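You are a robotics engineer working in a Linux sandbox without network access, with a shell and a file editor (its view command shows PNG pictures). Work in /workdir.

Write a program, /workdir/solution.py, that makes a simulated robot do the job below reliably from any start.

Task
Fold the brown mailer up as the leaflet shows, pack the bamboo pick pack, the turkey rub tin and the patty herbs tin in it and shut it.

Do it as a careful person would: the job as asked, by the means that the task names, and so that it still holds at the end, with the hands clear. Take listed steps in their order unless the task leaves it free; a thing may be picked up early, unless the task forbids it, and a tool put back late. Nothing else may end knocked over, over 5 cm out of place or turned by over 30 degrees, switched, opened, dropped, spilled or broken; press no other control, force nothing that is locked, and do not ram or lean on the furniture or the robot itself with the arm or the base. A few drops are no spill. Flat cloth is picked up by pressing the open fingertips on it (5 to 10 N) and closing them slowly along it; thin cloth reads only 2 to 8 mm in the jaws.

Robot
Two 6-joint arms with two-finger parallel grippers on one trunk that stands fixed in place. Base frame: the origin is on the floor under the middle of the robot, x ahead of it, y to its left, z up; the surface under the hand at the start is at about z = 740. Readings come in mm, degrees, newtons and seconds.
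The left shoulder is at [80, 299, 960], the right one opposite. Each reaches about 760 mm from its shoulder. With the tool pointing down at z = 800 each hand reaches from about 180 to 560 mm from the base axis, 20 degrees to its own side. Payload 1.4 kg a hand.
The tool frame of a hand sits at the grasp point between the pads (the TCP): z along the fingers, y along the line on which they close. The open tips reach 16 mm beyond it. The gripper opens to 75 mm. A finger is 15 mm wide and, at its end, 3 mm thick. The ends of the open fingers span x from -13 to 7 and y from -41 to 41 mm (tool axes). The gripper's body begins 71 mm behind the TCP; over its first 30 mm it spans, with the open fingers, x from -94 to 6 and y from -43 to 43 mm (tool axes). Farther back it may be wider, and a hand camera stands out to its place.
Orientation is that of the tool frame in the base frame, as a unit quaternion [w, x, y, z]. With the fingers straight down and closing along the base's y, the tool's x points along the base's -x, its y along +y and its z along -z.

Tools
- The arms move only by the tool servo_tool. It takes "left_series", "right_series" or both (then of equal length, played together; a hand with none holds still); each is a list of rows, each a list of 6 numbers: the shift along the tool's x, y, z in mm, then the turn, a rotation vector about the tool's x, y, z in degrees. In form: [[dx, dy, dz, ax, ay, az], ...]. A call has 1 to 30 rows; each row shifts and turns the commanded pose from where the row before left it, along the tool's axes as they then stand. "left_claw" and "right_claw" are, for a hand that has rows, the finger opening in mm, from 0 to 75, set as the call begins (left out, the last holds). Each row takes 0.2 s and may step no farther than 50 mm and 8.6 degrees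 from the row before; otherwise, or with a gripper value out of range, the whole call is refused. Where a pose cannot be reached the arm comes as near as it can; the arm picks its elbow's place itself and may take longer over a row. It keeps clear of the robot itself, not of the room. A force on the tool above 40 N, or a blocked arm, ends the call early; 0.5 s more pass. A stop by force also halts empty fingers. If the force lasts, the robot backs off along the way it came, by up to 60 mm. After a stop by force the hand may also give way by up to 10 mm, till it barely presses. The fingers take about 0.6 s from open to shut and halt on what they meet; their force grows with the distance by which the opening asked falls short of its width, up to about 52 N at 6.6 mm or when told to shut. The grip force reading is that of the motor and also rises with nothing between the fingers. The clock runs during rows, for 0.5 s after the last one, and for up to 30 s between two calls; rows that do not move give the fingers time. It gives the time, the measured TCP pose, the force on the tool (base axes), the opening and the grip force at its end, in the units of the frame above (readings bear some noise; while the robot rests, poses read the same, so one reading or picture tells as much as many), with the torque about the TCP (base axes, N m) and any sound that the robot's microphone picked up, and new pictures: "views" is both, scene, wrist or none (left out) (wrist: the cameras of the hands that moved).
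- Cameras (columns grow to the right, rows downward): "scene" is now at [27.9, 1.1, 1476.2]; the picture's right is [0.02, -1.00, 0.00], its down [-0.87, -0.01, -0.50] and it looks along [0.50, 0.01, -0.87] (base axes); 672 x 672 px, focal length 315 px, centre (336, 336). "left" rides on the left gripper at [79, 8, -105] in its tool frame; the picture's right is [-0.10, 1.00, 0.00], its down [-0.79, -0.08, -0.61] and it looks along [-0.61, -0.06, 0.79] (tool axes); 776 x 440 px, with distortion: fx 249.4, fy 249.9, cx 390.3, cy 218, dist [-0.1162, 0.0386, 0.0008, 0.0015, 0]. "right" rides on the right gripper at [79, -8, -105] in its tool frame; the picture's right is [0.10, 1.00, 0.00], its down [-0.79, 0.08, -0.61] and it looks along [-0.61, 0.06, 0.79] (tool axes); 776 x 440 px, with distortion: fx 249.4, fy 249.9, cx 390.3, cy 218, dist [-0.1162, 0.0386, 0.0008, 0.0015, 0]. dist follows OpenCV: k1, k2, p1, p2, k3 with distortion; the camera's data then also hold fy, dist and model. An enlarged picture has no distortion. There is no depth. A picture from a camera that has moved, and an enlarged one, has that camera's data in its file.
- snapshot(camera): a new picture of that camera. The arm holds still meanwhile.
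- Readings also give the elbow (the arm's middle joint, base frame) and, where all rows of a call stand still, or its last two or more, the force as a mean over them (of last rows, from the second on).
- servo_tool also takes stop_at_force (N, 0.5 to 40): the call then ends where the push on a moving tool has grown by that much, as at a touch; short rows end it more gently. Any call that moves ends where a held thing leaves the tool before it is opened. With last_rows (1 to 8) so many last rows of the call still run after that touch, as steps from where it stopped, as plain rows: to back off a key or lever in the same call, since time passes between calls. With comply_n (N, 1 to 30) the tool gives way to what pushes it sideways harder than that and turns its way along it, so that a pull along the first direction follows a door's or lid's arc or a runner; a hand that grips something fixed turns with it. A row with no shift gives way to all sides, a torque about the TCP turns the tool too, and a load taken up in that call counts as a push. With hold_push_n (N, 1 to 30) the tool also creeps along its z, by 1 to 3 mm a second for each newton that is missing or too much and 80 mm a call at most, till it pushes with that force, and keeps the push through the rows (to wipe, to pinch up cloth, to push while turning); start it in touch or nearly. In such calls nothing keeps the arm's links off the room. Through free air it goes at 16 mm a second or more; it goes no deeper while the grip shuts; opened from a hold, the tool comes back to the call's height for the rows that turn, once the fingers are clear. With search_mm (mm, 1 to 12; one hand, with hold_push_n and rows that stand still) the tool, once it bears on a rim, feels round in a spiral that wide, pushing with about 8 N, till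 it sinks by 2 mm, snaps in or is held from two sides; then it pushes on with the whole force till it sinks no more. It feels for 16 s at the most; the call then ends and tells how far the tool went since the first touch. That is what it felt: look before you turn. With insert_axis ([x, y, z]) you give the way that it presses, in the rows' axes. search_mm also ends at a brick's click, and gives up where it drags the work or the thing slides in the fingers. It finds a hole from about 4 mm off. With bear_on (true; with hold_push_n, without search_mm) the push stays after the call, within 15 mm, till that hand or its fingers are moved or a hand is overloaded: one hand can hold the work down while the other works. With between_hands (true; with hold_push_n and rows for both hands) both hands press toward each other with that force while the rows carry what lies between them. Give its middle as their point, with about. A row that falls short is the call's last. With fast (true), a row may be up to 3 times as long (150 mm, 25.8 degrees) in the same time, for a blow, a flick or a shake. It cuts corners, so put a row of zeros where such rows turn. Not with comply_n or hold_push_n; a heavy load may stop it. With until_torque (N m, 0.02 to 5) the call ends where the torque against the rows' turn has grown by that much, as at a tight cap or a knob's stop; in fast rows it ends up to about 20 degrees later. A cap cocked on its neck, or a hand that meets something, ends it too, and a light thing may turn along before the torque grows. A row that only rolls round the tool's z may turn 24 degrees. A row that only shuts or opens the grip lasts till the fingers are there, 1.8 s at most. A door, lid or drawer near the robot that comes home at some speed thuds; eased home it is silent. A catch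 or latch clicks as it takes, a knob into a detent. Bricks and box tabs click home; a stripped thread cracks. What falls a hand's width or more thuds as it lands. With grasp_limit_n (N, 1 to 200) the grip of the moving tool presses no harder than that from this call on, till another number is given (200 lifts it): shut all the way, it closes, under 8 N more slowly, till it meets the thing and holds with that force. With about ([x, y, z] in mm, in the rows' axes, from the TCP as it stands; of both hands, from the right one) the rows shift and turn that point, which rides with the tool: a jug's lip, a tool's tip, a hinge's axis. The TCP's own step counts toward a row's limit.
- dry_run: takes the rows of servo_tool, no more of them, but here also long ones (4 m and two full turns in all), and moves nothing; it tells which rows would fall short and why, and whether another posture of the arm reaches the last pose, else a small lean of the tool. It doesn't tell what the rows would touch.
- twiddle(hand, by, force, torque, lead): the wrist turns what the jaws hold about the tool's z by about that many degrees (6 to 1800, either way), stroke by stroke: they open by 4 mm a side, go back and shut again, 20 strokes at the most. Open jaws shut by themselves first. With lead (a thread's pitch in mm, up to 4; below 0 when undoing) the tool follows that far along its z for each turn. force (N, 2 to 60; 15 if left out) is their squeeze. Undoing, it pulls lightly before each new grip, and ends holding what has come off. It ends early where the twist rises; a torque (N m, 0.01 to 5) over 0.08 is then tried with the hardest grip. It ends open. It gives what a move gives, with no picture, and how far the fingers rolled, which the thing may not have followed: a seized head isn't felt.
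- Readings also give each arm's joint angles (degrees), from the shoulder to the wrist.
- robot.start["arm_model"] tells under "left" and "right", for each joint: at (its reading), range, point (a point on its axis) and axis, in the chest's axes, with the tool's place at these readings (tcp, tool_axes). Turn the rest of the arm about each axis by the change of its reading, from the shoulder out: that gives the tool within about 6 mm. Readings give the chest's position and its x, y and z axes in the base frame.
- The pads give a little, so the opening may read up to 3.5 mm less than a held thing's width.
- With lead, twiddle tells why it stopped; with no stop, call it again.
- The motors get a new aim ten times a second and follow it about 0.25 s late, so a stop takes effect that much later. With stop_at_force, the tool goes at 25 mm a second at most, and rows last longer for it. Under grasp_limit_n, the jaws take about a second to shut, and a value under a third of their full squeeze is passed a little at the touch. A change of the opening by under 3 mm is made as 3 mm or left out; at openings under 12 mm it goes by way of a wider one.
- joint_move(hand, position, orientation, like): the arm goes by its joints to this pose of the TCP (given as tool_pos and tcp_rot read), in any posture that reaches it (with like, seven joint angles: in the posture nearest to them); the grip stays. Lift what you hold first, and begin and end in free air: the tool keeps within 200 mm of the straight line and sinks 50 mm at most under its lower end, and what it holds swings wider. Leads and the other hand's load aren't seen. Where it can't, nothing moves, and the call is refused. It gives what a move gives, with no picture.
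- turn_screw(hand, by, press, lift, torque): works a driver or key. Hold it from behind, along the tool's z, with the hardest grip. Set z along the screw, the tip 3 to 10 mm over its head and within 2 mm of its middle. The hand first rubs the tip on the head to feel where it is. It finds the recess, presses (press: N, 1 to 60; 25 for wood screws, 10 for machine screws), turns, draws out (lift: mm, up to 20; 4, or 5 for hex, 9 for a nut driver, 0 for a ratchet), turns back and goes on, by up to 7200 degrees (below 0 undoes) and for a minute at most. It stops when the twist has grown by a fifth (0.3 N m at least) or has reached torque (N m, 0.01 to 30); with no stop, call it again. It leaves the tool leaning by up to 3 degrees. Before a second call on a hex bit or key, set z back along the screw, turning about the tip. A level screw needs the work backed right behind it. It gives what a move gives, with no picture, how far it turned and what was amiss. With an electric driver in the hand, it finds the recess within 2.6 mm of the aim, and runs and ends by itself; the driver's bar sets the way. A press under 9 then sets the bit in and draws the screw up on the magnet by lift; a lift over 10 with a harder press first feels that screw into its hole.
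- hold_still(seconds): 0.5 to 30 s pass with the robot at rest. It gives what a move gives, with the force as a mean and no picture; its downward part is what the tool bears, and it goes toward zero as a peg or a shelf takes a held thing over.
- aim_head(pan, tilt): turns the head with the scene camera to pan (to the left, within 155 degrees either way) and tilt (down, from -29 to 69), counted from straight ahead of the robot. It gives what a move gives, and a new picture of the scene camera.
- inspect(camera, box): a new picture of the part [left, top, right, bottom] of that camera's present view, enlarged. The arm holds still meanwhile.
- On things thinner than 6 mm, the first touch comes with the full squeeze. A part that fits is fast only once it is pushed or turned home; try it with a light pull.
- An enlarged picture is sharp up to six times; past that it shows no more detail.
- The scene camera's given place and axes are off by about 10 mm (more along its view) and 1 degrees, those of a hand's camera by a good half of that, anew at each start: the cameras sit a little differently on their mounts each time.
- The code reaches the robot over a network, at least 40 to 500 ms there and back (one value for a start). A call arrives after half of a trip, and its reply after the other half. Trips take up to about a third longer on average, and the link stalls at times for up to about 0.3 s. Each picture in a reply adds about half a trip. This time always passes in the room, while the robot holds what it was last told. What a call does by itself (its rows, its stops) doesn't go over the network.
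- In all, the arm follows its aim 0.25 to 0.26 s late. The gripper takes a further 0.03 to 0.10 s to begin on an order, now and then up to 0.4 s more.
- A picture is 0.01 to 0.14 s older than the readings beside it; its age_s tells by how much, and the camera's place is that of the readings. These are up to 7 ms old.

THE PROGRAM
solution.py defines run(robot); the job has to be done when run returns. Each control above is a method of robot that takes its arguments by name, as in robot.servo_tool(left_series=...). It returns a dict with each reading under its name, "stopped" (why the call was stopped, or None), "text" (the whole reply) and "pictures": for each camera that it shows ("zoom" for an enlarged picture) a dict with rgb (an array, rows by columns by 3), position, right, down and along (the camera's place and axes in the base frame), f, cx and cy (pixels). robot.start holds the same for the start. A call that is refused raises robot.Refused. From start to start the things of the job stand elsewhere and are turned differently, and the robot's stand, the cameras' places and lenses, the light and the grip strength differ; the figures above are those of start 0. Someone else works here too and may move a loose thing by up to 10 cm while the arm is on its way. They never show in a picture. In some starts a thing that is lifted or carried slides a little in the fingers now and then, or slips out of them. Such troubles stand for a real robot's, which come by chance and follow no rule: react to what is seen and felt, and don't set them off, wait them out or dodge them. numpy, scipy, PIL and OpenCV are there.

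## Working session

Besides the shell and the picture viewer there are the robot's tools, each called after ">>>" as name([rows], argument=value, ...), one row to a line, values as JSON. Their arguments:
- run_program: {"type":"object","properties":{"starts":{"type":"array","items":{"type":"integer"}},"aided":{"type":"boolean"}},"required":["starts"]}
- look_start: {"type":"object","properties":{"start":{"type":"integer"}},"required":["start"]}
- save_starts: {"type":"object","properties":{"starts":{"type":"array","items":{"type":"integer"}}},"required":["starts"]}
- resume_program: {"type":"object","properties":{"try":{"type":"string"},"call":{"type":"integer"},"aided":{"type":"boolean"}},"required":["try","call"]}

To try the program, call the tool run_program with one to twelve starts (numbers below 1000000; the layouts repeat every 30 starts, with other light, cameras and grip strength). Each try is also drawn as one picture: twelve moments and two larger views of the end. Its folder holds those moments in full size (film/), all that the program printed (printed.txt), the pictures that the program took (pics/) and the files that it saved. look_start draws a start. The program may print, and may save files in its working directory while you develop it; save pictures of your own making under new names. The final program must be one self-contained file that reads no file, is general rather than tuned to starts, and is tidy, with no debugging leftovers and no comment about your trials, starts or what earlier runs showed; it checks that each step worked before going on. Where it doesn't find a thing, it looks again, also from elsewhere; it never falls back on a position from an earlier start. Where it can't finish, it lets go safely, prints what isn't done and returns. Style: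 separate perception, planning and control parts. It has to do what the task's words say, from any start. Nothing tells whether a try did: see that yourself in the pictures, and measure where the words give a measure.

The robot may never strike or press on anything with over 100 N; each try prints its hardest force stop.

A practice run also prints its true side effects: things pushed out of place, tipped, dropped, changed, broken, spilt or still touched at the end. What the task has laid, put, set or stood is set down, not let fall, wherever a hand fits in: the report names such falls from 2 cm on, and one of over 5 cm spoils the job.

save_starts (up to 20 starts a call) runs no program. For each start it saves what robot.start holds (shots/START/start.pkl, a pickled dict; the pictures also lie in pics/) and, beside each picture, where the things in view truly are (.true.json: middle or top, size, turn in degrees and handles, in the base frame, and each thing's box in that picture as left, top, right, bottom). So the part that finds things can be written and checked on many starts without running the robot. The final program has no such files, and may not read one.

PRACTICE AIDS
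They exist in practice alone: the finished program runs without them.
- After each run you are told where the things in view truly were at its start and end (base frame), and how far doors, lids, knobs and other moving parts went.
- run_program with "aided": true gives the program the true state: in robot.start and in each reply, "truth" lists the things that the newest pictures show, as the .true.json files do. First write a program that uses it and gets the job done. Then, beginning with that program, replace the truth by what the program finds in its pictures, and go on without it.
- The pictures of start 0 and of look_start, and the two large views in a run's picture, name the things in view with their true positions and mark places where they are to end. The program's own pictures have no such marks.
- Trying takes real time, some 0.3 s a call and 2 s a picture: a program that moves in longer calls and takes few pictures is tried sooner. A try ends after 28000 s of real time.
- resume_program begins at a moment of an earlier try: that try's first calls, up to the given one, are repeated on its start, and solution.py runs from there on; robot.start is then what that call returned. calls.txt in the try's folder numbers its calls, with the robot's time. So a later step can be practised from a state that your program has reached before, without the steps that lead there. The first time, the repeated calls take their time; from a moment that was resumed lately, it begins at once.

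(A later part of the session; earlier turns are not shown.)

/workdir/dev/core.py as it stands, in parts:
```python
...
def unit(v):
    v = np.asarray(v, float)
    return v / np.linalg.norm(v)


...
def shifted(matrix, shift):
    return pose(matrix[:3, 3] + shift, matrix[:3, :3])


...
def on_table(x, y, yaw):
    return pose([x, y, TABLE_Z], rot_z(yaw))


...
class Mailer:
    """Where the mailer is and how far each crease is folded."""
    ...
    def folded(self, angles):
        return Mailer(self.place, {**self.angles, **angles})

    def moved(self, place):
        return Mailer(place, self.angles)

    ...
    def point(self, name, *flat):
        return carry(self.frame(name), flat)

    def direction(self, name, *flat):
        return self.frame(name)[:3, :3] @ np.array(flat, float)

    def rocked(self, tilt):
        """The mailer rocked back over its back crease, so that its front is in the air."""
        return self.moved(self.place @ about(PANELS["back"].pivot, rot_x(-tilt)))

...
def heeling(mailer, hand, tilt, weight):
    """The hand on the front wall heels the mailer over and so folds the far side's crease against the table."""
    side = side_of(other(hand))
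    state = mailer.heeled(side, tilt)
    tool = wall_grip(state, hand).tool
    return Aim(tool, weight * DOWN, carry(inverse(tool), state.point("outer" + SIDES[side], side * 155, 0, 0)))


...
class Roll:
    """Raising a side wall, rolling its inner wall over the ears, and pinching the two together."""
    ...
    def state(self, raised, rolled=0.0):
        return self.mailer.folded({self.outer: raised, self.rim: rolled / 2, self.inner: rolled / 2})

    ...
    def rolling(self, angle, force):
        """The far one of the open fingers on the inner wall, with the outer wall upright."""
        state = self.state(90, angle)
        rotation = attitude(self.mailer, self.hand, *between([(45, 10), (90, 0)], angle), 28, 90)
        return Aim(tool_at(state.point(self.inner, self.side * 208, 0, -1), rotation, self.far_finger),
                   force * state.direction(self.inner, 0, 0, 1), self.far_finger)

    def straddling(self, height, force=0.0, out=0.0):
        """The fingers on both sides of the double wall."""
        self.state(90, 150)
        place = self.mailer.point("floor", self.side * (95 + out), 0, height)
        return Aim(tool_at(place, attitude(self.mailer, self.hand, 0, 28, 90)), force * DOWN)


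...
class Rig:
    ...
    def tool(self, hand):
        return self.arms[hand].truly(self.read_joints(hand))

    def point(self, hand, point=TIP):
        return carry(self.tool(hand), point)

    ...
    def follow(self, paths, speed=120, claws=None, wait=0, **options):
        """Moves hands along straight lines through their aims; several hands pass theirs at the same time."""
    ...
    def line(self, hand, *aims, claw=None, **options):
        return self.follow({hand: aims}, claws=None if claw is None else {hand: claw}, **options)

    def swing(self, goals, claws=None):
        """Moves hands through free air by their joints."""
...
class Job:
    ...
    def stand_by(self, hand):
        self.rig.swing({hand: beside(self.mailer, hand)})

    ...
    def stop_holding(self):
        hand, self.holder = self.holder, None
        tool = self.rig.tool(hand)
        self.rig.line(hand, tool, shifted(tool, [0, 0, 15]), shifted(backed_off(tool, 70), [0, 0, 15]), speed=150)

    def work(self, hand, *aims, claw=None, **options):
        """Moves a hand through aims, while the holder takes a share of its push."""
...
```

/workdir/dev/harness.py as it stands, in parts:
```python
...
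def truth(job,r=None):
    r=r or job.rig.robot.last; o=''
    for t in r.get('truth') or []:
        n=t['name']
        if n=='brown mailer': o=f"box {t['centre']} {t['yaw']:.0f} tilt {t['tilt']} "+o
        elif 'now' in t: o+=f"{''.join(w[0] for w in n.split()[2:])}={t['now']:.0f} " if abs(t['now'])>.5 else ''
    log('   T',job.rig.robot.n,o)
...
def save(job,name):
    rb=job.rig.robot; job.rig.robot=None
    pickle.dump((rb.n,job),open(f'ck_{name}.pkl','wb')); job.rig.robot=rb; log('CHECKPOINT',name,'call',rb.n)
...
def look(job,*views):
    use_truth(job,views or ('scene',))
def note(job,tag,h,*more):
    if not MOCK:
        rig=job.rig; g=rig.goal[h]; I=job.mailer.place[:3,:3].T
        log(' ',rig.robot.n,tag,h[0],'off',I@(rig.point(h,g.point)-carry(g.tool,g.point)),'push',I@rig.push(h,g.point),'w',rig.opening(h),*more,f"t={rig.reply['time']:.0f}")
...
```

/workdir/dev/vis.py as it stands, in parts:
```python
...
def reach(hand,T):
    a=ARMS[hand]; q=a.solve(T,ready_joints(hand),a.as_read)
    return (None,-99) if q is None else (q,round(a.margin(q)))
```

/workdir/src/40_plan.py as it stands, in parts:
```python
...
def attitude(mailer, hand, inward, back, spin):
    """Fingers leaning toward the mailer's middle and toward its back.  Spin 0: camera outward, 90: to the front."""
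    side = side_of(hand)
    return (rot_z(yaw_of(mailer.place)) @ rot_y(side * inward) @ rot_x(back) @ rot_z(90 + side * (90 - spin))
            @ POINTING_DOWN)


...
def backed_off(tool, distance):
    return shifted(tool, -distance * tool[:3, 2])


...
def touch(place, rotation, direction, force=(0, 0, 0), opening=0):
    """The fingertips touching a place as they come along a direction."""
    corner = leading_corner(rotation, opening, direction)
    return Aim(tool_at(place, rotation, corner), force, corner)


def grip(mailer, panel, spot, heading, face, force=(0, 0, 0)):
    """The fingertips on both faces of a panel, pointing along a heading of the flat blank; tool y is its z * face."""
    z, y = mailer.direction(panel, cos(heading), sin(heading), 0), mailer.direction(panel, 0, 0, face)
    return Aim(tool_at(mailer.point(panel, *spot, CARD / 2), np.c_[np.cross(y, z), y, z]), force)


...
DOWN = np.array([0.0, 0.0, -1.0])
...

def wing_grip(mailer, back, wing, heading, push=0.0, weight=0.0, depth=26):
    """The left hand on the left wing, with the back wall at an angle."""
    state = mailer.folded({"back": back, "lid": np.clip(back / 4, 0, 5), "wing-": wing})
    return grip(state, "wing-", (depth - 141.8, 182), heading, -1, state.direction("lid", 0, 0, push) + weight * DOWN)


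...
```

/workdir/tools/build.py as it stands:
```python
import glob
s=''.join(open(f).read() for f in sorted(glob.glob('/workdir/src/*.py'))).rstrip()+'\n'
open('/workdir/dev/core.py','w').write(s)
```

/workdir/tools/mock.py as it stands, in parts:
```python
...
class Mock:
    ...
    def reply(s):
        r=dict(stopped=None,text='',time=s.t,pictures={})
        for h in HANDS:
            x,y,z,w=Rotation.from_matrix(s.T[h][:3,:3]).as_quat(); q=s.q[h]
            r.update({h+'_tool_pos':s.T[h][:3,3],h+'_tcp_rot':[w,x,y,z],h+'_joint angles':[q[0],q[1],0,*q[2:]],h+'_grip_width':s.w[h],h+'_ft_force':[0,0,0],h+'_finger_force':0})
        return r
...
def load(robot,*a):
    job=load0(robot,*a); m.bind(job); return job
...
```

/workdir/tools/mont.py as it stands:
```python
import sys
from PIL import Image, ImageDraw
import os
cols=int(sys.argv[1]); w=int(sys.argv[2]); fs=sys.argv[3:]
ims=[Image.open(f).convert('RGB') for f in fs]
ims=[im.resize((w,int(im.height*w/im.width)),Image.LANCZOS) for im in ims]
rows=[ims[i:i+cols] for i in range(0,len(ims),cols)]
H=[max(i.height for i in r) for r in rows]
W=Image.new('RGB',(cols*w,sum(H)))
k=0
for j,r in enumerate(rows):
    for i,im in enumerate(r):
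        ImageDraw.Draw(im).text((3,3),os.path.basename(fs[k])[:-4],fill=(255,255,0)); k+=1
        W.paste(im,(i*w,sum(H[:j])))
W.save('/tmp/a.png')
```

>>> resume_program(try="041_start14", call=186, aided=true)

```text
start 14: the program ran to its end; ended at 332 s after 31 calls; force stops 0; side effects: kit front is still touched; kit right side is still touched; kit right inner is still touched; kit right dust is still touched; picture: runs/045_start14/film.png
truly, at the start (base frame, mm): brown mailer middle [439.0, 76.0, 741.0], turned -91.0 degrees; bamboo pick pack middle [556.0, -266.0, 749.0], turned -41.0 degrees; brown mailer inside top [443.0, 76.0, 743.0], turned -91.0 degrees; turkey rub tin middle [604.0, 272.0, 750.0], turned 77.0 degrees; patty herbs tin middle [692.0, 356.0, 750.0], turned 65.0 degrees; brown mailer right front ear middle [350.0, -42.0, 741.0], turned to -0.0 degrees (shut 90.0, open 0.0); brown mailer left inner wall middle [444.0, 275.0, 741.0], turned to 0.0 degrees (shut 90.0, open 0.0); brown mailer left front ear middle [356.0, 198.0, 741.0], turned to -0.0 degrees (shut 90.0, open 0.0); brown mailer left wall top middle [443.0, 241.0, 741.0], turned to 0.0 degrees (shut 90.0, open 0.0); brown mailer right inner wall middle [434.0, -123.0, 741.0], turned to 0.0 degrees (shut 90.0, open 0.0); brown mailer right wall top middle [435.0, -89.0, 741.0], turned to 0.0 degrees (shut 90.0, open 0.0); brown mailer left outer wall middle [443.0, 206.0, 741.0], turned to -0.0 degrees (shut 90.0, open 0.0); brown mailer right outer wall middle [436.0, -54.0, 741.0], turned to -0.0 degrees (shut 90.0, open 0.0); brown mailer front wall middle [352.0, 78.0, 741.0], turned to -0.0 degrees (shut 90.0, open 0.0); brown mailer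 left back ear middle [529.0, 194.0, 741.0], turned to 0.0 degrees (shut 90.0, open 0.0); brown mailer right back ear middle [523.0, -46.0, 741.0], turned to 0.0 degrees (shut 90.0, open 0.0)
truly, at the end (base frame, mm): brown mailer middle [443.0, -63.0, 817.0], turned -102.0 degrees; bamboo pick pack middle [609.0, -267.0, 749.0], turned -75.0 degrees; brown mailer inside top [447.0, -64.0, 819.0], turned -102.0 degrees; turkey rub tin middle [604.0, 272.0, 750.0], turned 77.0 degrees; patty herbs tin middle [692.0, 356.0, 750.0], turned 65.0 degrees; brown mailer right inner wall middle [421.0, -127.0, 876.0], turned to 110.3 degrees (shut 90.0, open 0.0); brown mailer right outer wall middle [418.0, -156.0, 859.0], turned to 88.1 degrees (shut 90.0, open 0.0); brown mailer right front ear middle [385.0, -145.0, 853.0], turned to 89.8 degrees (shut 90.0, open 0.0); brown mailer right wall top middle [413.0, -151.0, 893.0], turned to 15.5 degrees (shut 90.0, open 0.0); brown mailer right back ear middle [463.0, -160.0, 873.0], turned to 88.4 degrees (shut 90.0, open 0.0); brown mailer front wall middle [380.0, -48.0, 837.0], turned to 83.4 degrees (shut 90.0, open 0.0); brown mailer left front ear middle [404.0, 68.0, 823.0], turned to -1.0 degrees (shut 90.0, open 0.0); brown mailer left outer wall middle [469.0, 63.0, 803.0], turned to 0.7 degrees (shut 90.0, open 0.0); brown mailer back wall middle [506.0, -72.0, 857.0], turned to 65.3 degrees (shut 90.0, open 0.0); brown mailer right lid wing middle [489.0, -166.0, 955.0], turned to 36.3 degrees (shut 90.0, open 0.0); brown mailer left wall top middle [476.0, 97.0, 800.0], turned to 1.3 degrees (shut 90.0, open 0.0)
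truly, parts that move: brown mailer right front ear turns from 90 (shut) to 0 (open) degrees: -0 at the start, -0 to 108.5 on the way, 89.8 at the end; brown mailer left inner wall turns from 90 (shut) to 0 (open) degrees: 0 at the start, 0 to 0 on the way, 0 at the end; brown mailer left front ear turns from 90 (shut) to 0 (open) degrees: -0 at the start, -1.1 to -0 on the way, -1 at the end; brown mailer left wall top turns from 90 (shut) to 0 (open) degrees: 0 at the start, 0 to 1.3 on the way, 1.3 at the end; brown mailer right inner wall turns from 90 (shut) to 0 (open) degrees: 0 at the start, 0 to 111.8 on the way, 110.3 at the end; brown mailer right wall top turns from 90 (shut) to 0 (open) degrees: 0 at the start, 0 to 62 on the way, 15.5 at the end; brown mailer left outer wall turns from 90 (shut) to 0 (open) degrees: -0 at the start, -0 to 0.7 on the way, 0.7 at the end; brown mailer right outer wall turns from 90 (shut) to 0 (open) degrees: -0 at the start, -0 to 92 on the way, 88.1 at the end
```

```bash
cd /workdir; cat $(ls -d runs/* | tail -1)/log.txt
```

```text
  191 at l off [0.9 0.3 0.7] push [-0.1 -0.1  0.1] w 45.1 t=300
  192 grip l off [1.  0.5 0.7] push [-0.3 -0.2  0.3] w 2.4 58.9 t=302
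   T 193 [437.8   2.9] -87.7  front=76 front_ear-=-1 back=78 front_ear+=90 wing-=8 lid=8 back_ear+=86
  195 heeled l off [-2.9 -6.1 -1.2] push [ 0.1  0.5 -2.8] w 2.4 t=306
   T 196 [412.3  13.7] -94.5 tilt 44 front=76 front_ear-=-1 back=77 front_ear+=89 wing-=8 lid=8 back_ear+=86
  197 back l off [ 1.4  0.9 -0.2] push [-0.8 -0.4  0.9] w 2.4 t=308
   T 198 [417.8  37.6] -94.7  front=75 front_ear-=-1 back=77 front_ear+=89 wing-=8 lid=8 back_ear+=86
   T 200 [418.3  37.6] -94.5  front=84 front_ear-=-1 back=77 front_ear+=89 wing-=8 lid=8 back_ear+=86
CHECKPOINT heeled call 200
  202 under r off [ 0.8 -3.9 -1.4] push [-0.   0.2  0.1] w 0.0 t=314
   T 203 [418.4  37.6] -94.5  front=84 front_ear-=-1 outer+=18 front_ear+=89 back=77 back_ear+=86
  204 raised r off [-0.5 -1.8 -0.7] push [-1.8  0.   0.2] w 0.0 t=318
   T 205 [418.5  37.8] -94.4  inner+=4 rim+=4 front=84 front_ear-=-1 wing+=82 outer+=87 front_ear+=89 back_ear+=88 back=69
CHECKPOINT raised+ call 205
  206 open r off [0.8 1.2 1.3] push [-3.2 -0.2 -3.2] w 74.8 t=320
   T 207 [418.8  38.3] -94.0  inner+=13 rim+=28 front=84 front_ear-=-1 outer+=92 front_ear+=108 wing+=62 back_ear+=96 back=66
  208 90 r off [3.1 1.6 1.5] push [-0.7  0.  -4.7] w 75.1 t=322
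   T 209 [418.8  38.3] -94.0  rim+=62 inner+=26 outer+=92 front=84 front_ear+=103 front_ear-=-1 back_ear+=102 wing+=62 back=66
  210 down r off [-8.  -1.1 -2. ] push [ 1.9 -0.2 -1. ] w 75.1 t=325
   T 211 [418.6  38.3] -94.1  outer+=88 inner+=94 front_ear+=90 rim+=37 back_ear+=89 front=84 front_ear-=-1 back=65 wing+=62
CHECKPOINT down+ call 211
  212 pinch r off [-7.1 -4.  -3.9] push [ 1.1 -0.8  1.2] w 46.7 32.1 t=327
   T 214 [415.4  29.6] -95.7  inner+=112 outer+=89 front_ear+=90 rim+=25 front=84 back_ear+=89 front_ear-=-1 back=65 wing+=62
   T 217 [429.1 -69.4] -102.2 tilt 12 inner+=110 outer+=88 front_ear+=90 rim+=16 back_ear+=88 front=83 front_ear-=-1 back=65 wing+=36 rim-=1
CHECKPOINT side1 call 217
```

```bash
cd /workdir
cat > solution.py <<'E'
import sys; sys.path.insert(0,'/workdir/dev')
from harness import *
@quiet
def run(robot):
    job=load(robot,45,'raised+'); rig=job.rig; h='right'
    r=Roll(job.mailer,h)
    job.work(h,r.rolling(45,3.0),claw=75,wait=2); job.note('open',h); truth(job)
    job.work(h,*[r.rolling(v,3.6) for v in (60,75,90,105,122)],speed=60); job.note('122',h); job.look()
    job.work(h,r.straddling(28,3),claw=40,speed=60); job.note('40',h); truth(job)
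    job.work(h,r.straddling(23,3),claw=22,speed=60); job.note('22',h); truth(job)
    job.work(h,r.straddling(22,3),claw=0,grasp_limit_n=30,wait=4); job.note('pinch',h,rig.reply[h+'_finger_force']); job.look(h,'scene')
    job.work(h,r.straddling(20,8),claw=0,grasp_limit_n=200,wait=4); job.note('hard',h,rig.reply[h+'_finger_force']); truth(job)
    job.work(h,r.straddling(22),claw=40,wait=3); truth(job)
    save(job,'pinched')
    job.work(h,r.straddling(22),claw=75,wait=3); job.work(h,r.straddling(90),r.straddling(120,out=120)); job.mailer=r.state(90,180); job.look()
E
python3 tools/mock.py | tail -3
```

```text
212 run:13 r:inner+=-2rail r:wing+=1rail
213 run:15 r:inner+=-1rail r:wing+=0rail
mock ok 16 s
```

>>> resume_program(try="045_start14", call=205, aided=true)

```text
start 14: the program ran to its end; ended at 334 s after 12 calls; force stops 0; side effects: kit front is still touched; kit right side is still touched; picture: runs/046_start14/film.png
truly, at the start (base frame, mm): brown mailer middle [439.0, 76.0, 741.0], turned -91.0 degrees; bamboo pick pack middle [556.0, -266.0, 749.0], turned -41.0 degrees; brown mailer inside top [443.0, 76.0, 743.0], turned -91.0 degrees; turkey rub tin middle [604.0, 272.0, 750.0], turned 77.0 degrees; patty herbs tin middle [692.0, 356.0, 750.0], turned 65.0 degrees; brown mailer right front ear middle [350.0, -42.0, 741.0], turned to -0.0 degrees (shut 90.0, open 0.0); brown mailer left inner wall middle [444.0, 275.0, 741.0], turned to 0.0 degrees (shut 90.0, open 0.0); brown mailer left front ear middle [356.0, 198.0, 741.0], turned to -0.0 degrees (shut 90.0, open 0.0); brown mailer left wall top middle [443.0, 241.0, 741.0], turned to 0.0 degrees (shut 90.0, open 0.0); brown mailer right inner wall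 middle [434.0, -123.0, 741.0], turned to 0.0 degrees (shut 90.0, open 0.0); brown mailer right wall top middle [435.0, -89.0, 741.0], turned to 0.0 degrees (shut 90.0, open 0.0); brown mailer left outer wall middle [443.0, 206.0, 741.0], turned to -0.0 degrees (shut 90.0, open 0.0); brown mailer right outer wall middle [436.0, -54.0, 741.0], turned to -0.0 degrees (shut 90.0, open 0.0); brown mailer front wall middle [352.0, 78.0, 741.0], turned to -0.0 degrees (shut 90.0, open 0.0); brown mailer left back ear middle [529.0, 194.0, 741.0], turned to 0.0 degrees (shut 90.0, open 0.0); brown mailer right back ear middle [523.0, -46.0, 741.0], turned to 0.0 degrees (shut 90.0, open 0.0)
truly, at the end (base frame, mm): brown mailer middle [432.0, 44.0, 742.0], turned -94.0 degrees; bamboo pick pack middle [609.0, -267.0, 749.0], turned -75.0 degrees; brown mailer inside top [436.0, 43.0, 743.0], turned -94.0 degrees; turkey rub tin middle [604.0, 272.0, 750.0], turned 77.0 degrees; patty herbs tin middle [692.0, 356.0, 750.0], turned 65.0 degrees; brown mailer right inner wall middle [427.0, -41.0, 816.0], turned to 63.2 degrees (shut 90.0, open 0.0); brown mailer right outer wall middle [426.0, -63.0, 772.0], turned to 73.6 degrees (shut 90.0, open 0.0); brown mailer right front ear middle [391.0, -49.0, 774.0], turned to 89.9 degrees (shut 90.0, open 0.0); brown mailer right wall top middle [425.0, -72.0, 805.0], turned to 29.2 degrees (shut 90.0, open 0.0); brown mailer right back ear middle [472.0, -56.0, 779.0], turned to 85.3 degrees (shut 90.0, open 0.0); brown mailer front wall middle [373.0, 47.0, 773.0], turned to 83.6 degrees (shut 90.0, open 0.0); brown mailer left front ear middle [380.0, 167.0, 771.0], turned to -1.0 degrees (shut 90.0, open 0.0); brown mailer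 right lid wing middle [503.0, -59.0, 858.0], turned to 61.9 degrees (shut 90.0, open 0.0); brown mailer back wall middle [502.0, 39.0, 770.0], turned to 66.1 degrees (shut 90.0, open 0.0); brown mailer left outer wall middle [441.0, 173.0, 742.0], turned to 0.4 degrees (shut 90.0, open 0.0); brown mailer left wall top middle [443.0, 208.0, 742.0], turned to 0.4 degrees (shut 90.0, open 0.0)
truly, parts that move: brown mailer right front ear turns from 90 (shut) to 0 (open) degrees: -0 at the start, -0 to 106.7 on the way, 89.9 at the end; brown mailer left inner wall turns from 90 (shut) to 0 (open) degrees: 0 at the start, 0 to 0 on the way, 0 at the end; brown mailer left front ear turns from 90 (shut) to 0 (open) degrees: -0 at the start, -1.1 to -0 on the way, -1 at the end; brown mailer left wall top turns from 90 (shut) to 0 (open) degrees: 0 at the start, 0 to 0.4 on the way, 0.4 at the end; brown mailer right inner wall turns from 90 (shut) to 0 (open) degrees: 0 at the start, 0 to 113.7 on the way, 63.2 at the end; brown mailer right wall top turns from 90 (shut) to 0 (open) degrees: 0 at the start, 0 to 42.2 on the way, 29.2 at the end; brown mailer left outer wall turns from 90 (shut) to 0 (open) degrees: -0 at the start, -0 to 0.6 on the way, 0.4 at the end; brown mailer right outer wall turns from 90 (shut) to 0 (open) degrees: -0 at the start, -0 to 91.8 on the way, 73.6 at the end
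```

```bash
cd /workdir; cat $(ls -d runs/* | tail -1)/log.txt; ls $(ls -d runs/* | tail -1)/pics
```

```text
  206 open r off [-0.9  1.2  3. ] push [-3.   0.4 -3.2] w 74.8 t=320
   T 206 box [432.0, 44.0, 742.0] -94 tilt 0 riw=13 rwt=29 fw=84 lfe=-1 row=92 rlw=62 rfe=107 rbe=96 bw=66 
  207 122 r off [6.5 2.5 3.4] push [ 0.1  0.5 -5.5] w 75.1 t=322
   T 208 [418.8  38.3] -94.3  rim+=42 outer+=91 inner+=83 front_ear+=96 back_ear+=95 front=84 front_ear-=-1 wing+=62 back=66
  209 40 r off [-14.    3.5   5.9] push [ 1.6  0.3 -3.7] w 44.0 t=324
   T 209 box [432.0, 44.0, 741.0] -94 tilt 0 riw=100 row=89 rwt=36 rfe=90 rbe=89 fw=84 lfe=-1 rlw=62 bw=66 
  210 22 r off [-13.8   2.7  10.5] push [ 0.6  1.7 -6.6] w 40.8 t=325
   T 210 box [432.0, 44.0, 741.0] -94 tilt 0 riw=106 row=89 rwt=32 rfe=90 rbe=89 fw=84 lfe=-1 rlw=62 bw=66 
  211 pinch r off [-12.9   3.5  11.1] push [ 0.4  1.8 -6.9] w 40.5 28.5 t=327
   T 213 [418.8  38.1] -94.3  inner+=109 outer+=89 rim+=28 front_ear+=90 back_ear+=89 front=84 front_ear-=-1 wing+=62 back=66
  214 hard r off [-10.8   2.2  11.5] push [ -0.4   2.5 -12.8] w 33.5 48.6 t=329
   T 214 box [432.0, 44.0, 741.0] -94 tilt 0 riw=114 row=90 rwt=30 rfe=90 rbe=90 fw=84 lfe=-1 rlw=62 bw=66 
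   T 215 box [432.0, 44.0, 741.0] -94 tilt 0 riw=108 row=89 rwt=29 rfe=90 rbe=89 fw=84 lfe=-1 rlw=62 bw=66 
CHECKPOINT pinched call 215
  !! 216 servo_tool None [('right', "row 1 (row 1: the arm can't take that pose from this posture; short by 0.0 mm and 3.0 degrees)")]
EXC ['solution.py:15', 'core.py:1052'] Trouble('the right hand was stopped')
250_zoom.json
250_zoom.png
253_zoom.json
253_zoom.png
258_right.json
258_right.png
259_zoom.json
259_zoom.png
```

```bash
cd /workdir/runs/046_start14/pics; python3 /workdir/tools/mont.py 2 700 258_right.png 259_zoom.png
```

```text
(no output)
```

View /tmp/a.png

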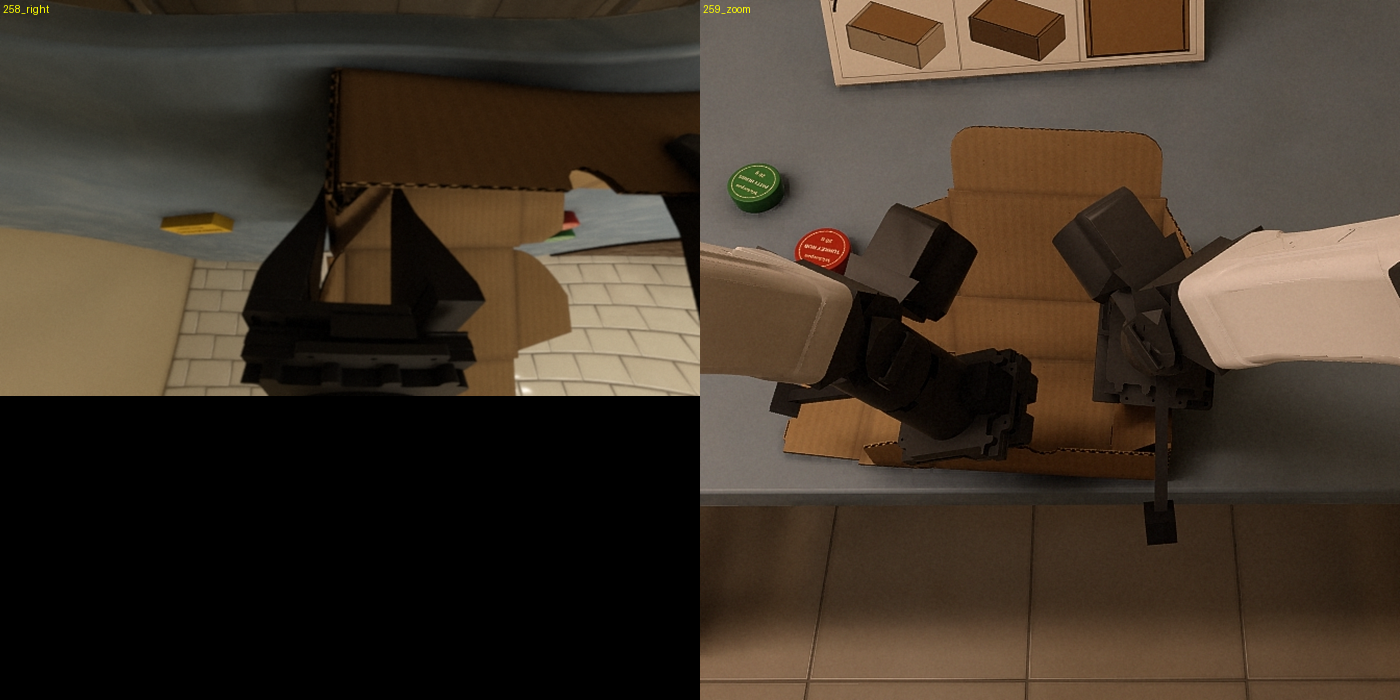

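```bash
cd /workdir
cat runs/039_start14/log.txt | tail -22; cat runs/040_start14/log.txt | head -50
```

```text
   T 97 [424.6   1.7] -86.7  wing-=10
  103 scoop l off [-10.4   7.5   5.1] push [ 6.   1.8 -4.6] w 50.0 t=164
   T 104 [424.6   1.8] -86.8  wing-=10
  105 grip l off [ 4.2  2.3 -0.4] push [ 0.8 -0.3 -2.3] w 2.4 t=169
   T 106 [424.6   1.3] -87.2  wing-=41
  110 hold r off [-0.3 -5.5 -4.6] push [  0.7  -0.3 -11. ] w 0.0 t=176
   T 111 [423.4  -0.5] -87.5  wing-=40
CHECKPOINT wing call 111
  112 102 l off [-2.  -1.3 -6.7] push [ 2.8 -0.8 -3.3] w 2.4 t=181
  113 114 l off [-2.3  1.3 -5.9] push [ 3.1  0.8 -6. ] w 2.7 t=182
   T 114 [421.4  -1.5] -87.0  wing-=2 back=111 lid=6
   T 117 [420.1  -3.5] -87.6  wing-=1 lid=5 front_ear-=1 tuck=-1 back=114
   T 119 [427.1 -64.1] -90.0  wing-=1 lid=2 tuck=-1 back=121
  120 135 l off [ 0.6 -5.2 -8.4] push [ 0.5  0.3 -3.6] w 2.4 t=189
   T 121 [424.5 -66.2] -88.8  wing-=-9 back_ear-=-1 lid=4 tuck=-1
  122 150 l off [2.8 0.7 1.9] push [ 0.6 -0.4 -4.6] w 2.4 t=191
   T 123 [424.5 -68.6] -88.1  wing-=-17 back_ear-=-5 lid=17 tuck=-1
  124 162 l off [ 4.5  3.3 11.7] push [ 1.   0.4 -6. ] w 2.7 t=192
   T 125 [424.2 -71.2] -88.0  wing-=-24 back_ear-=-10 lid=28 tuck=-1
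  126 back l off [ 4.6 -5.9 -9.4] push [-0.2 -0.5 -0.8] w 2.4 t=196
   T 127 [428.1 -73.7] -87.5 tilt 3 wing-=11 back_ear-=-1 lid=10 outer-=2 tuck=-1 back=81
CHECKPOINT over call 127
   T 129 [445.6 -87.9] -76.8 tilt 30 wing-=27 lid=16 tuck=-1 back=65
tilt 30.496642288620837
  131 at r off [-0.2 -2.2 -2.8] push [-0.9  5.4 -0.8] w 60.5 t=202
   T 132 [449.9 -83.9] -77.3 tilt 23 wing-=28 lid=10 tuck=-1 outer-=1 back=65 front_ear-=1
  133 grip r off [-1.5  0.2  3.5] push [-0.7  2.7 -1.2] w 2.7 t=206
   T 134 [453.1 -82.7] -77.3 tilt 30 wing-=28 front=12 lid=11 tuck=-1 front_ear-=1 back=72
   T 138 [454.7 -82.1] -77.3 tilt 32 front=9 front_ear-=1 back=70 back_ear+=-1 lid=10
  140 105 r off [ 2.5  3.3 10. ] push [-1.   2.6 -5.5] w 2.7 t=217
   T 141 [432.3   1.2] -91.3  front=101 back=69 back_ear+=-1 lid=10 front_ear-=1
   T 145 [430.    1.6] -90.8  front=50 front_ear-=1 back=69 back_ear+=-1 lid=10
CHECKPOINT front1 call 145
  148 hold l off [-1.7 -4.3 -4.2] push [ -0.2  -0.3 -14.8] w 0.0 t=229
  151 swept r off [7.1 0.  3.7] push [ -3.    5.6 -10.6] w 0.0 lag 3 t=234
  152 swept r off [7.3 0.5 3.2] push [ -2.9   5.7 -10.7] w 0.0 lag 3 t=235
   T 153 [432.4   0.9] -89.2  front=142 front_ear+=-14 front_ear-=-14 back=69 back_ear+=-1 wing-=8
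   T 155 [432.4   0.9] -89.1  back=69 front_ear-=-1 front=76 front_ear+=-1 wing-=8 lid=10
CHECKPOINT front2 call 155
  158 swept r off [ 0.5 -8.9  1.9] push [-1.  -1.1 -1.5] w 0.0 lag -10 t=246
   T 159 [432.4   0.9] -89.2  front_ear+=172 front=60 back=69 front_ear-=-1 wing-=8
   T 161 [432.4   0.9] -89.2  back=69 front_ear+=90 front_ear-=-1 front=60 wing-=8
  164 swept r off [5.3 2.7 0.7] push [-0.9  1.4 -1.1] w 0.0 lag -2 t=258
   T 165 [433.9   3.3] -87.6  back_ear+=165 back=60 wing+=59 front_ear+=90 front_ear-=-1 lid=9
   T 167 [433.9   3.3] -87.5  back=58 front_ear-=-1 back_ear+=86 front=60 front_ear+=90
CHECKPOINT ears1 call 167
```

```bash
cd /workdir; python3 - <<'E'
p='src/40_plan.py'; s=open(p).read()
s=s.replace('''def wing_grip(mailer, back, wing, heading, push=0.0, weight=0.0, depth=26):
    """The left hand on the left wing, with the back wall at an angle."""
    state = mailer.folded({"back": back, "lid": np.clip(back / 4, 0, 5), "wing-": wing})
    return grip(state, "wing-", (depth - 141.8, 182), heading, -1, state.direction("lid", 0, 0, push) + weight * DOWN)
''','''def wing_grip(mailer, back, wing, heading, push=0.0, weight=0.0, lid=None, depth=26):
    """The left hand on the left wing, with the back wall at an angle."""
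    state = mailer.folded({"back": back, "lid": np.clip(back / 4, 0, 5) if lid is None else lid, "wing-": wing})
    return grip(state, "wing-", (depth - 141.8, 182), heading, -1, state.direction("lid", 0, 0, push) + weight * DOWN)


def back_press(mailer, back, force=0.0, gap=0.0):
    """The right hand's shut fingers on the outside of the back wall, which already leans over the floor."""
    state = mailer.folded({"back": back})
    normal = state.direction("back", 0, 0, 1)
    return touch(state.point("back", 45, 106, -gap), attitude(mailer, "right", 25, -8, 0), normal,
                 force * unit(normal + 1.5 * DOWN))
''')
open(p,'w').write(s)
E
cat > solution.py <<'E'
import sys; sys.path.insert(0,'/workdir/dev')
from harness import *
def back_wall(job):
    rig=job.rig; h='left'; m=job.mailer; out=m.direction('floor',-1,0,0); W=lambda *a,**k:wing_grip(m,*a,depth=30,**k)
    path=[(15,42,12),(30,40,2),(45,35,-10),(60,28,-20),(75,20,-28),(90,10,-33),(102,3,-36)]
    job.work(h,*[W(*p,push=2.2) for p in path],W(114,0,-36,push=0.7,weight=3.5),speed=90); job.mailer=m.folded({'back':114,'wing-':0}); job.note('114',h)
    job.stop_holding(); rig.line('right',shifted(rig.tool('right'),-230*out+[0,0,30]),speed=200)
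    m=m.moved(on_table(440,-60,-85)); job.work(h,W(118,-3,-36,weight=4.2),W(138,-13,-36,weight=3.3),speed=80); job.mailer=m.folded({'back':136,'wing-':-12}); job.look()
    seen=job.mailer
    rig.swing({'right':backed_off(back_press(seen,136,gap=15).tool,50)}); job.work('right',back_press(seen,136,gap=15),back_press(seen,136,gap=0),speed=90); job.note('touch','right')
    steps=[(142,6,0,-14,2),(150,9,-5,-17,0.5),(163,12,-12,-20,0)]
    rig.follow({'right':[back_press(seen,b,f) for b,f,_,_,_ in steps],'left':[W(b,w,-36,weight=g,lid=l) for b,_,l,w,g in steps]},speed=60); job.note('163','right'); job.note('163','left'); job.look()
    rig.follow({'right':[back_press(seen,163,15)],'left':[W(163,-3,-36,push=-4,lid=-44)]},speed=60); job.note('lid','right'); job.note('lid','left'); job.look()
    rig.follow({'right':[back_press(seen,150,3),back_press(seen,132,gap=15)],'left':[W(150,-3,-36,weight=1,lid=-24),W(132,0,-36,weight=1.5,lid=-12)]},speed=90)
    rig.line('right',backed_off(rig.goal['right'].tool,70),speed=200); job.stand_by('right')
    job.work(h,W(112,3,-36,weight=1,lid=-12),W(98,10,-36,weight=.5,lid=-12)); job.look(); save(job,'over')
    job.work(h,W(80,20,-36,weight=.7,lid=-12),W(58,35,-36,weight=.7,lid=-12),speed=80); job.mailer=m.folded({'back':80,'lid':-12}).rocked(22); job.look()
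@quiet
def run(robot):
    job=load(robot,39,'wing'); job.gripped='wing-'; job.holder='right'
    back_wall(job); save(job,'vee')
E
python3 tools/build.py; DRAW=118,119,120 python3 tools/mock.py | tail -22
```

```text
112 run:21>back_wall:6 r:lid=-1rail r:tuck=1rail
113 run:21>back_wall:7>stop_holding:1050 r:lid=2rail r:tuck=2rail
MOCK FAIL ['solution.py:21', 'solution.py:17', 'core.py:1059', 'core.py:946'] Trouble("the left hand can't reach [553.  68. 862.]")
```

```bash
cd /workdir; cat > /tmp/t.py <<'E'
import sys; sys.path.insert(0,'/workdir/dev')
from opt import *
for pl in ((440,-60,-85),(420,-60,-85),(400,-60,-85),(400,-30,-85),(420,-60,-75),(400,-60,-90)):
  m=Mailer(on_table(*pl)); o=f'{pl} '
  for b,w,l in ((138,-13,4),(163,-20,-12),(163,-3,-44),(98,10,-12),(80,20,-12),(65,30,-12),(58,35,-12),(58,25,-12),(58,45,-12)):
    q,mg=reach('left',wing_grip(m,b,w,-36,lid=l,depth=30).tool); o+=f' {mg}'
  print(o)
E
python3 /tmp/t.py
```

```text
(440, -60, -85)  24 20 32 44 44 29 -99 -99 -99
(420, -60, -85)  20 16 28 44 44 36 21 -99 26
(400, -60, -85)  16 12 23 45 44 42 30 20 33
(400, -30, -85)  12 8 20 42 43 39 28 18 33
(420, -60, -75)  17 16 22 52 49 49 45 41 45
(400, -60, -90)  19 14 27 42 42 31 11 -99 22
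```

View /tmp/a.png

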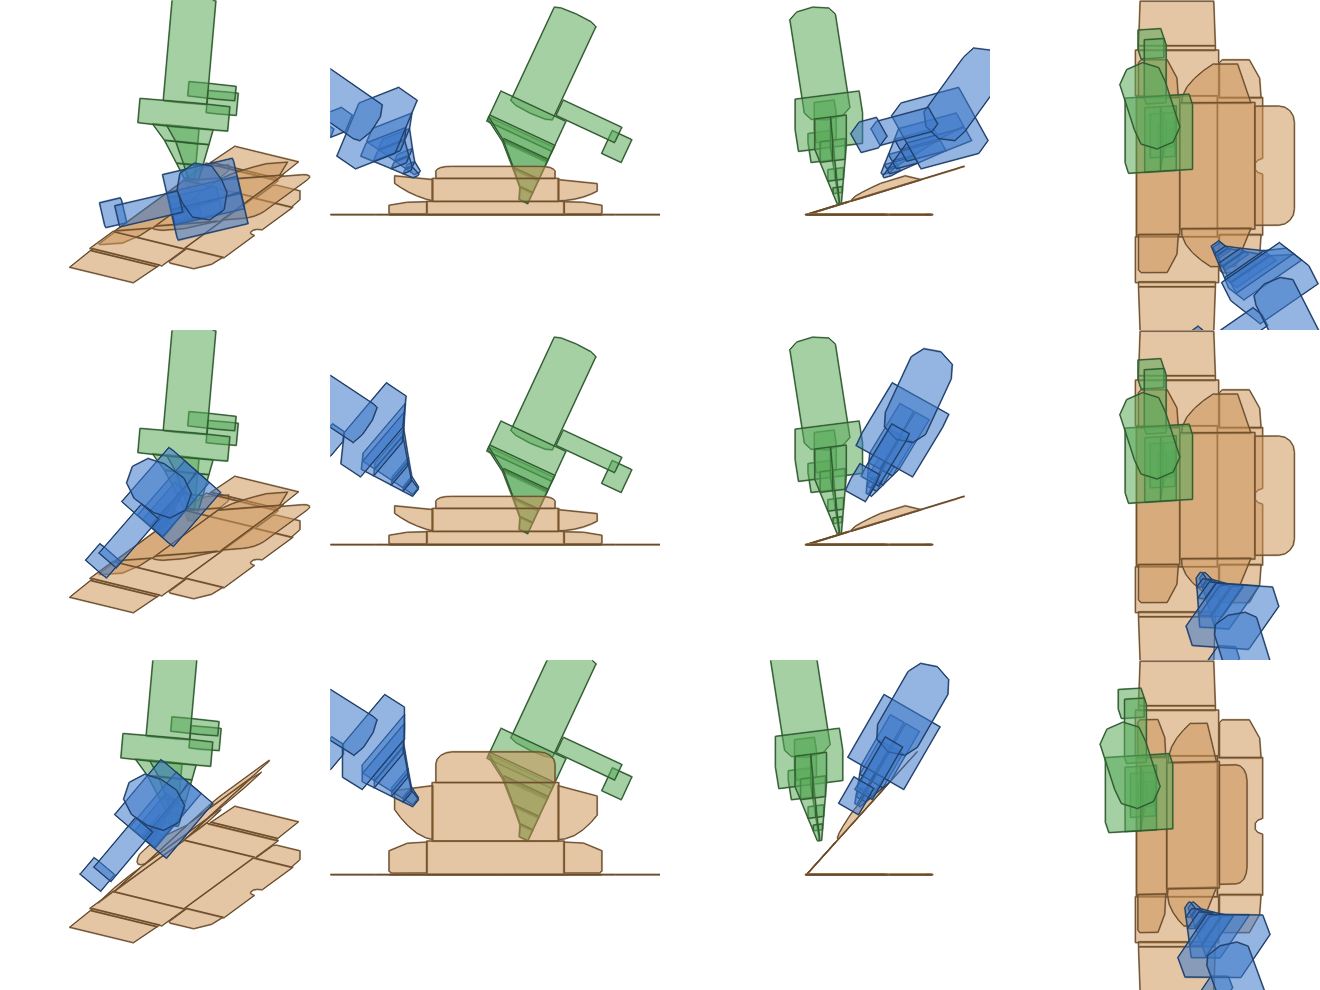

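```bash
cd /workdir; sed -i 's/on_table(440,-60,-85)/on_table(425,-50,-79)/' solution.py; python3 tools/mock.py | tail -22
```

```text
112 run:21>back_wall:6 r:lid=-1rail r:tuck=1rail
113 run:21>back_wall:7>stop_holding:1050 r:lid=2rail r:tuck=2rail
mock ok 28 s
```

>>> resume_program(try="039_start14", call=111, aided=true)

```text
start 14: the program ran to its end; ended at 205 s after 18 calls; force stops 0; side effects: kit left dust is still touched; picture: runs/047_start14/film.png
truly, at the start (base frame, mm): brown mailer middle [439.0, 76.0, 741.0], turned -91.0 degrees; bamboo pick pack middle [556.0, -266.0, 749.0], turned -41.0 degrees; brown mailer inside top [443.0, 76.0, 743.0], turned -91.0 degrees; turkey rub tin middle [604.0, 272.0, 750.0], turned 77.0 degrees; patty herbs tin middle [692.0, 356.0, 750.0], turned 65.0 degrees; brown mailer right front ear middle [350.0, -42.0, 741.0], turned to -0.0 degrees (shut 90.0, open 0.0); brown mailer left inner wall middle [444.0, 275.0, 741.0], turned to 0.0 degrees (shut 90.0, open 0.0); brown mailer left front ear middle [356.0, 198.0, 741.0], turned to -0.0 degrees (shut 90.0, open 0.0); brown mailer left wall top middle [443.0, 241.0, 741.0], turned to 0.0 degrees (shut 90.0, open 0.0); brown mailer right inner wall middle [434.0, -123.0, 741.0], turned to 0.0 degrees (shut 90.0, open 0.0); brown mailer right wall top middle [435.0, -89.0, 741.0], turned to 0.0 degrees (shut 90.0, open 0.0); brown mailer left outer wall middle [443.0, 206.0, 741.0], turned to -0.0 degrees (shut 90.0, open 0.0); brown mailer right outer wall middle [436.0, -54.0, 741.0], turned to -0.0 degrees (shut 90.0, open 0.0); brown mailer front wall middle [352.0, 78.0, 741.0], turned to -0.0 degrees (shut 90.0, open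 0.0); brown mailer left back ear middle [529.0, 194.0, 741.0], turned to 0.0 degrees (shut 90.0, open 0.0); brown mailer right back ear middle [523.0, -46.0, 741.0], turned to 0.0 degrees (shut 90.0, open 0.0)
truly, at the end (base frame, mm): brown mailer middle [447.0, -67.0, 763.0], turned -75.0 degrees; bamboo pick pack middle [559.0, -266.0, 749.0], turned -42.0 degrees; brown mailer inside top [451.0, -65.0, 763.0], turned -75.0 degrees; turkey rub tin middle [604.0, 272.0, 750.0], turned 77.0 degrees; patty herbs tin middle [692.0, 356.0, 750.0], turned 65.0 degrees; brown mailer left lid wing middle [535.0, 70.0, 839.0], turned to 30.8 degrees (shut 90.0, open 0.0); brown mailer left back ear middle [486.0, 69.0, 763.0], turned to -5.2 degrees (shut 90.0, open 0.0); brown mailer lid middle [572.0, -30.0, 833.0], turned to -3.7 degrees (shut 90.0, open 0.0); brown mailer tuck flap middle [626.0, -14.0, 893.0], turned to -1.2 degrees (shut 90.0, open 0.0); brown mailer left outer wall middle [412.0, 59.0, 761.0], turned to 1.3 degrees (shut 90.0, open 0.0); brown mailer right inner wall middle [504.0, -256.0, 780.0], turned to 0.2 degrees (shut 90.0, open 0.0); brown mailer right front ear middle [400.0, -203.0, 795.0], turned to 0.0 degrees (shut 90.0, open 0.0); brown mailer left wall top middle [403.0, 92.0, 761.0], turned to 0.0 degrees (shut 90.0, open 0.0); brown mailer back wall middle [517.0, -47.0, 768.0], turned to 70.7 degrees (shut 90.0, open 0.0); brown mailer right wall top middle [493.0, -224.0, 774.0], turned to 0.9 degrees (shut 90.0, open 0.0); brown mailer left inner wall middle [395.0, 126.0, 761.0], turned to -0.0 degrees (shut 90.0, open 0.0)
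truly, parts that move: brown mailer right front ear turns from 90 (shut) to 0 (open) degrees: -0 at the start, -0 to -0 on the way, 0 at the end; brown mailer left inner wall turns from 90 (shut) to 0 (open) degrees: 0 at the start, 0 to 0 on the way, -0 at the end; brown mailer left front ear turns from 90 (shut) to 0 (open) degrees: -0 at the start, -0 to 0.8 on the way, 0.7 at the end; brown mailer left wall top turns from 90 (shut) to 0 (open) degrees: 0 at the start, 0 to 0 on the way, 0 at the end; brown mailer right inner wall turns from 90 (shut) to 0 (open) degrees: 0 at the start, 0 to 0.2 on the way, 0.2 at the end; brown mailer right wall top turns from 90 (shut) to 0 (open) degrees: 0 at the start, 0 to 0.9 on the way, 0.9 at the end; brown mailer left outer wall turns from 90 (shut) to 0 (open) degrees: -0 at the start, -0 to 4.5 on the way, 1.3 at the end; brown mailer right outer wall turns from 90 (shut) to 0 (open) degrees: -0 at the start, -0 to -0 on the way, 0 at the end
```

```bash
cd /workdir; cat $(ls -d runs/* | tail -1)/log.txt; ls $(ls -d runs/* | tail -1)/pics | tail -12
```

```text
  112 114 l off [-2.3  2.  -5.9] push [ 2.7  0.2 -5.6] w 2.7 t=181
   T 116 [413.5 -56.1] -82.7  wing-=-10 back_ear-=-2 lid=7 tuck=-1 back=136
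  118 touch r off [ 0.5 -0.2 -1.1] push [0.2 0.  0.3] w 0.0 t=191
  119 163 r off [0.9 6.6 8.6] push [ -1.   -1.2 -15.2] w 0.0 t=193
  119 163 l off [-2.8  4.9 10. ] push [ 6.2  4.4 -6.9] w 2.4 t=193
   T 120 [412.3 -56.8] -82.9  wing-=-15 back=144 back_ear+=-14 lid=10 back_ear-=-14
  121 lid r off [4.7 7.1 7.1] push [ -1.6  -1.9 -17.7] w 0.0 t=195
  121 lid l off [-1.9 12.8  6.3] push [ 3.8  3.1 -1.8] w 2.4 t=195
   T 122 [417.9 -59.3] -86.6  wing-=4 back=146 back_ear+=-21 lid=-21 back_ear-=-21
   T 127 [416.1 -69. ] -81.4 tilt 5 wing-=11 back_ear-=-7 lid=-6 outer-=4 tuck=-1 back=93
CHECKPOINT over call 127
   T 129 [431.6 -72.4] -75.2 tilt 20 wing-=31 back_ear-=-5 lid=-4 tuck=-1 outer-=1 back=71 rim+=1
CHECKPOINT vee call 129
141_zoom.json
141_zoom.png
147_zoom.json
147_zoom.png
152_zoom.json
152_zoom.png
154_zoom.json
154_zoom.png
160_zoom.json
160_zoom.png
162_zoom.json
162_zoom.png
```

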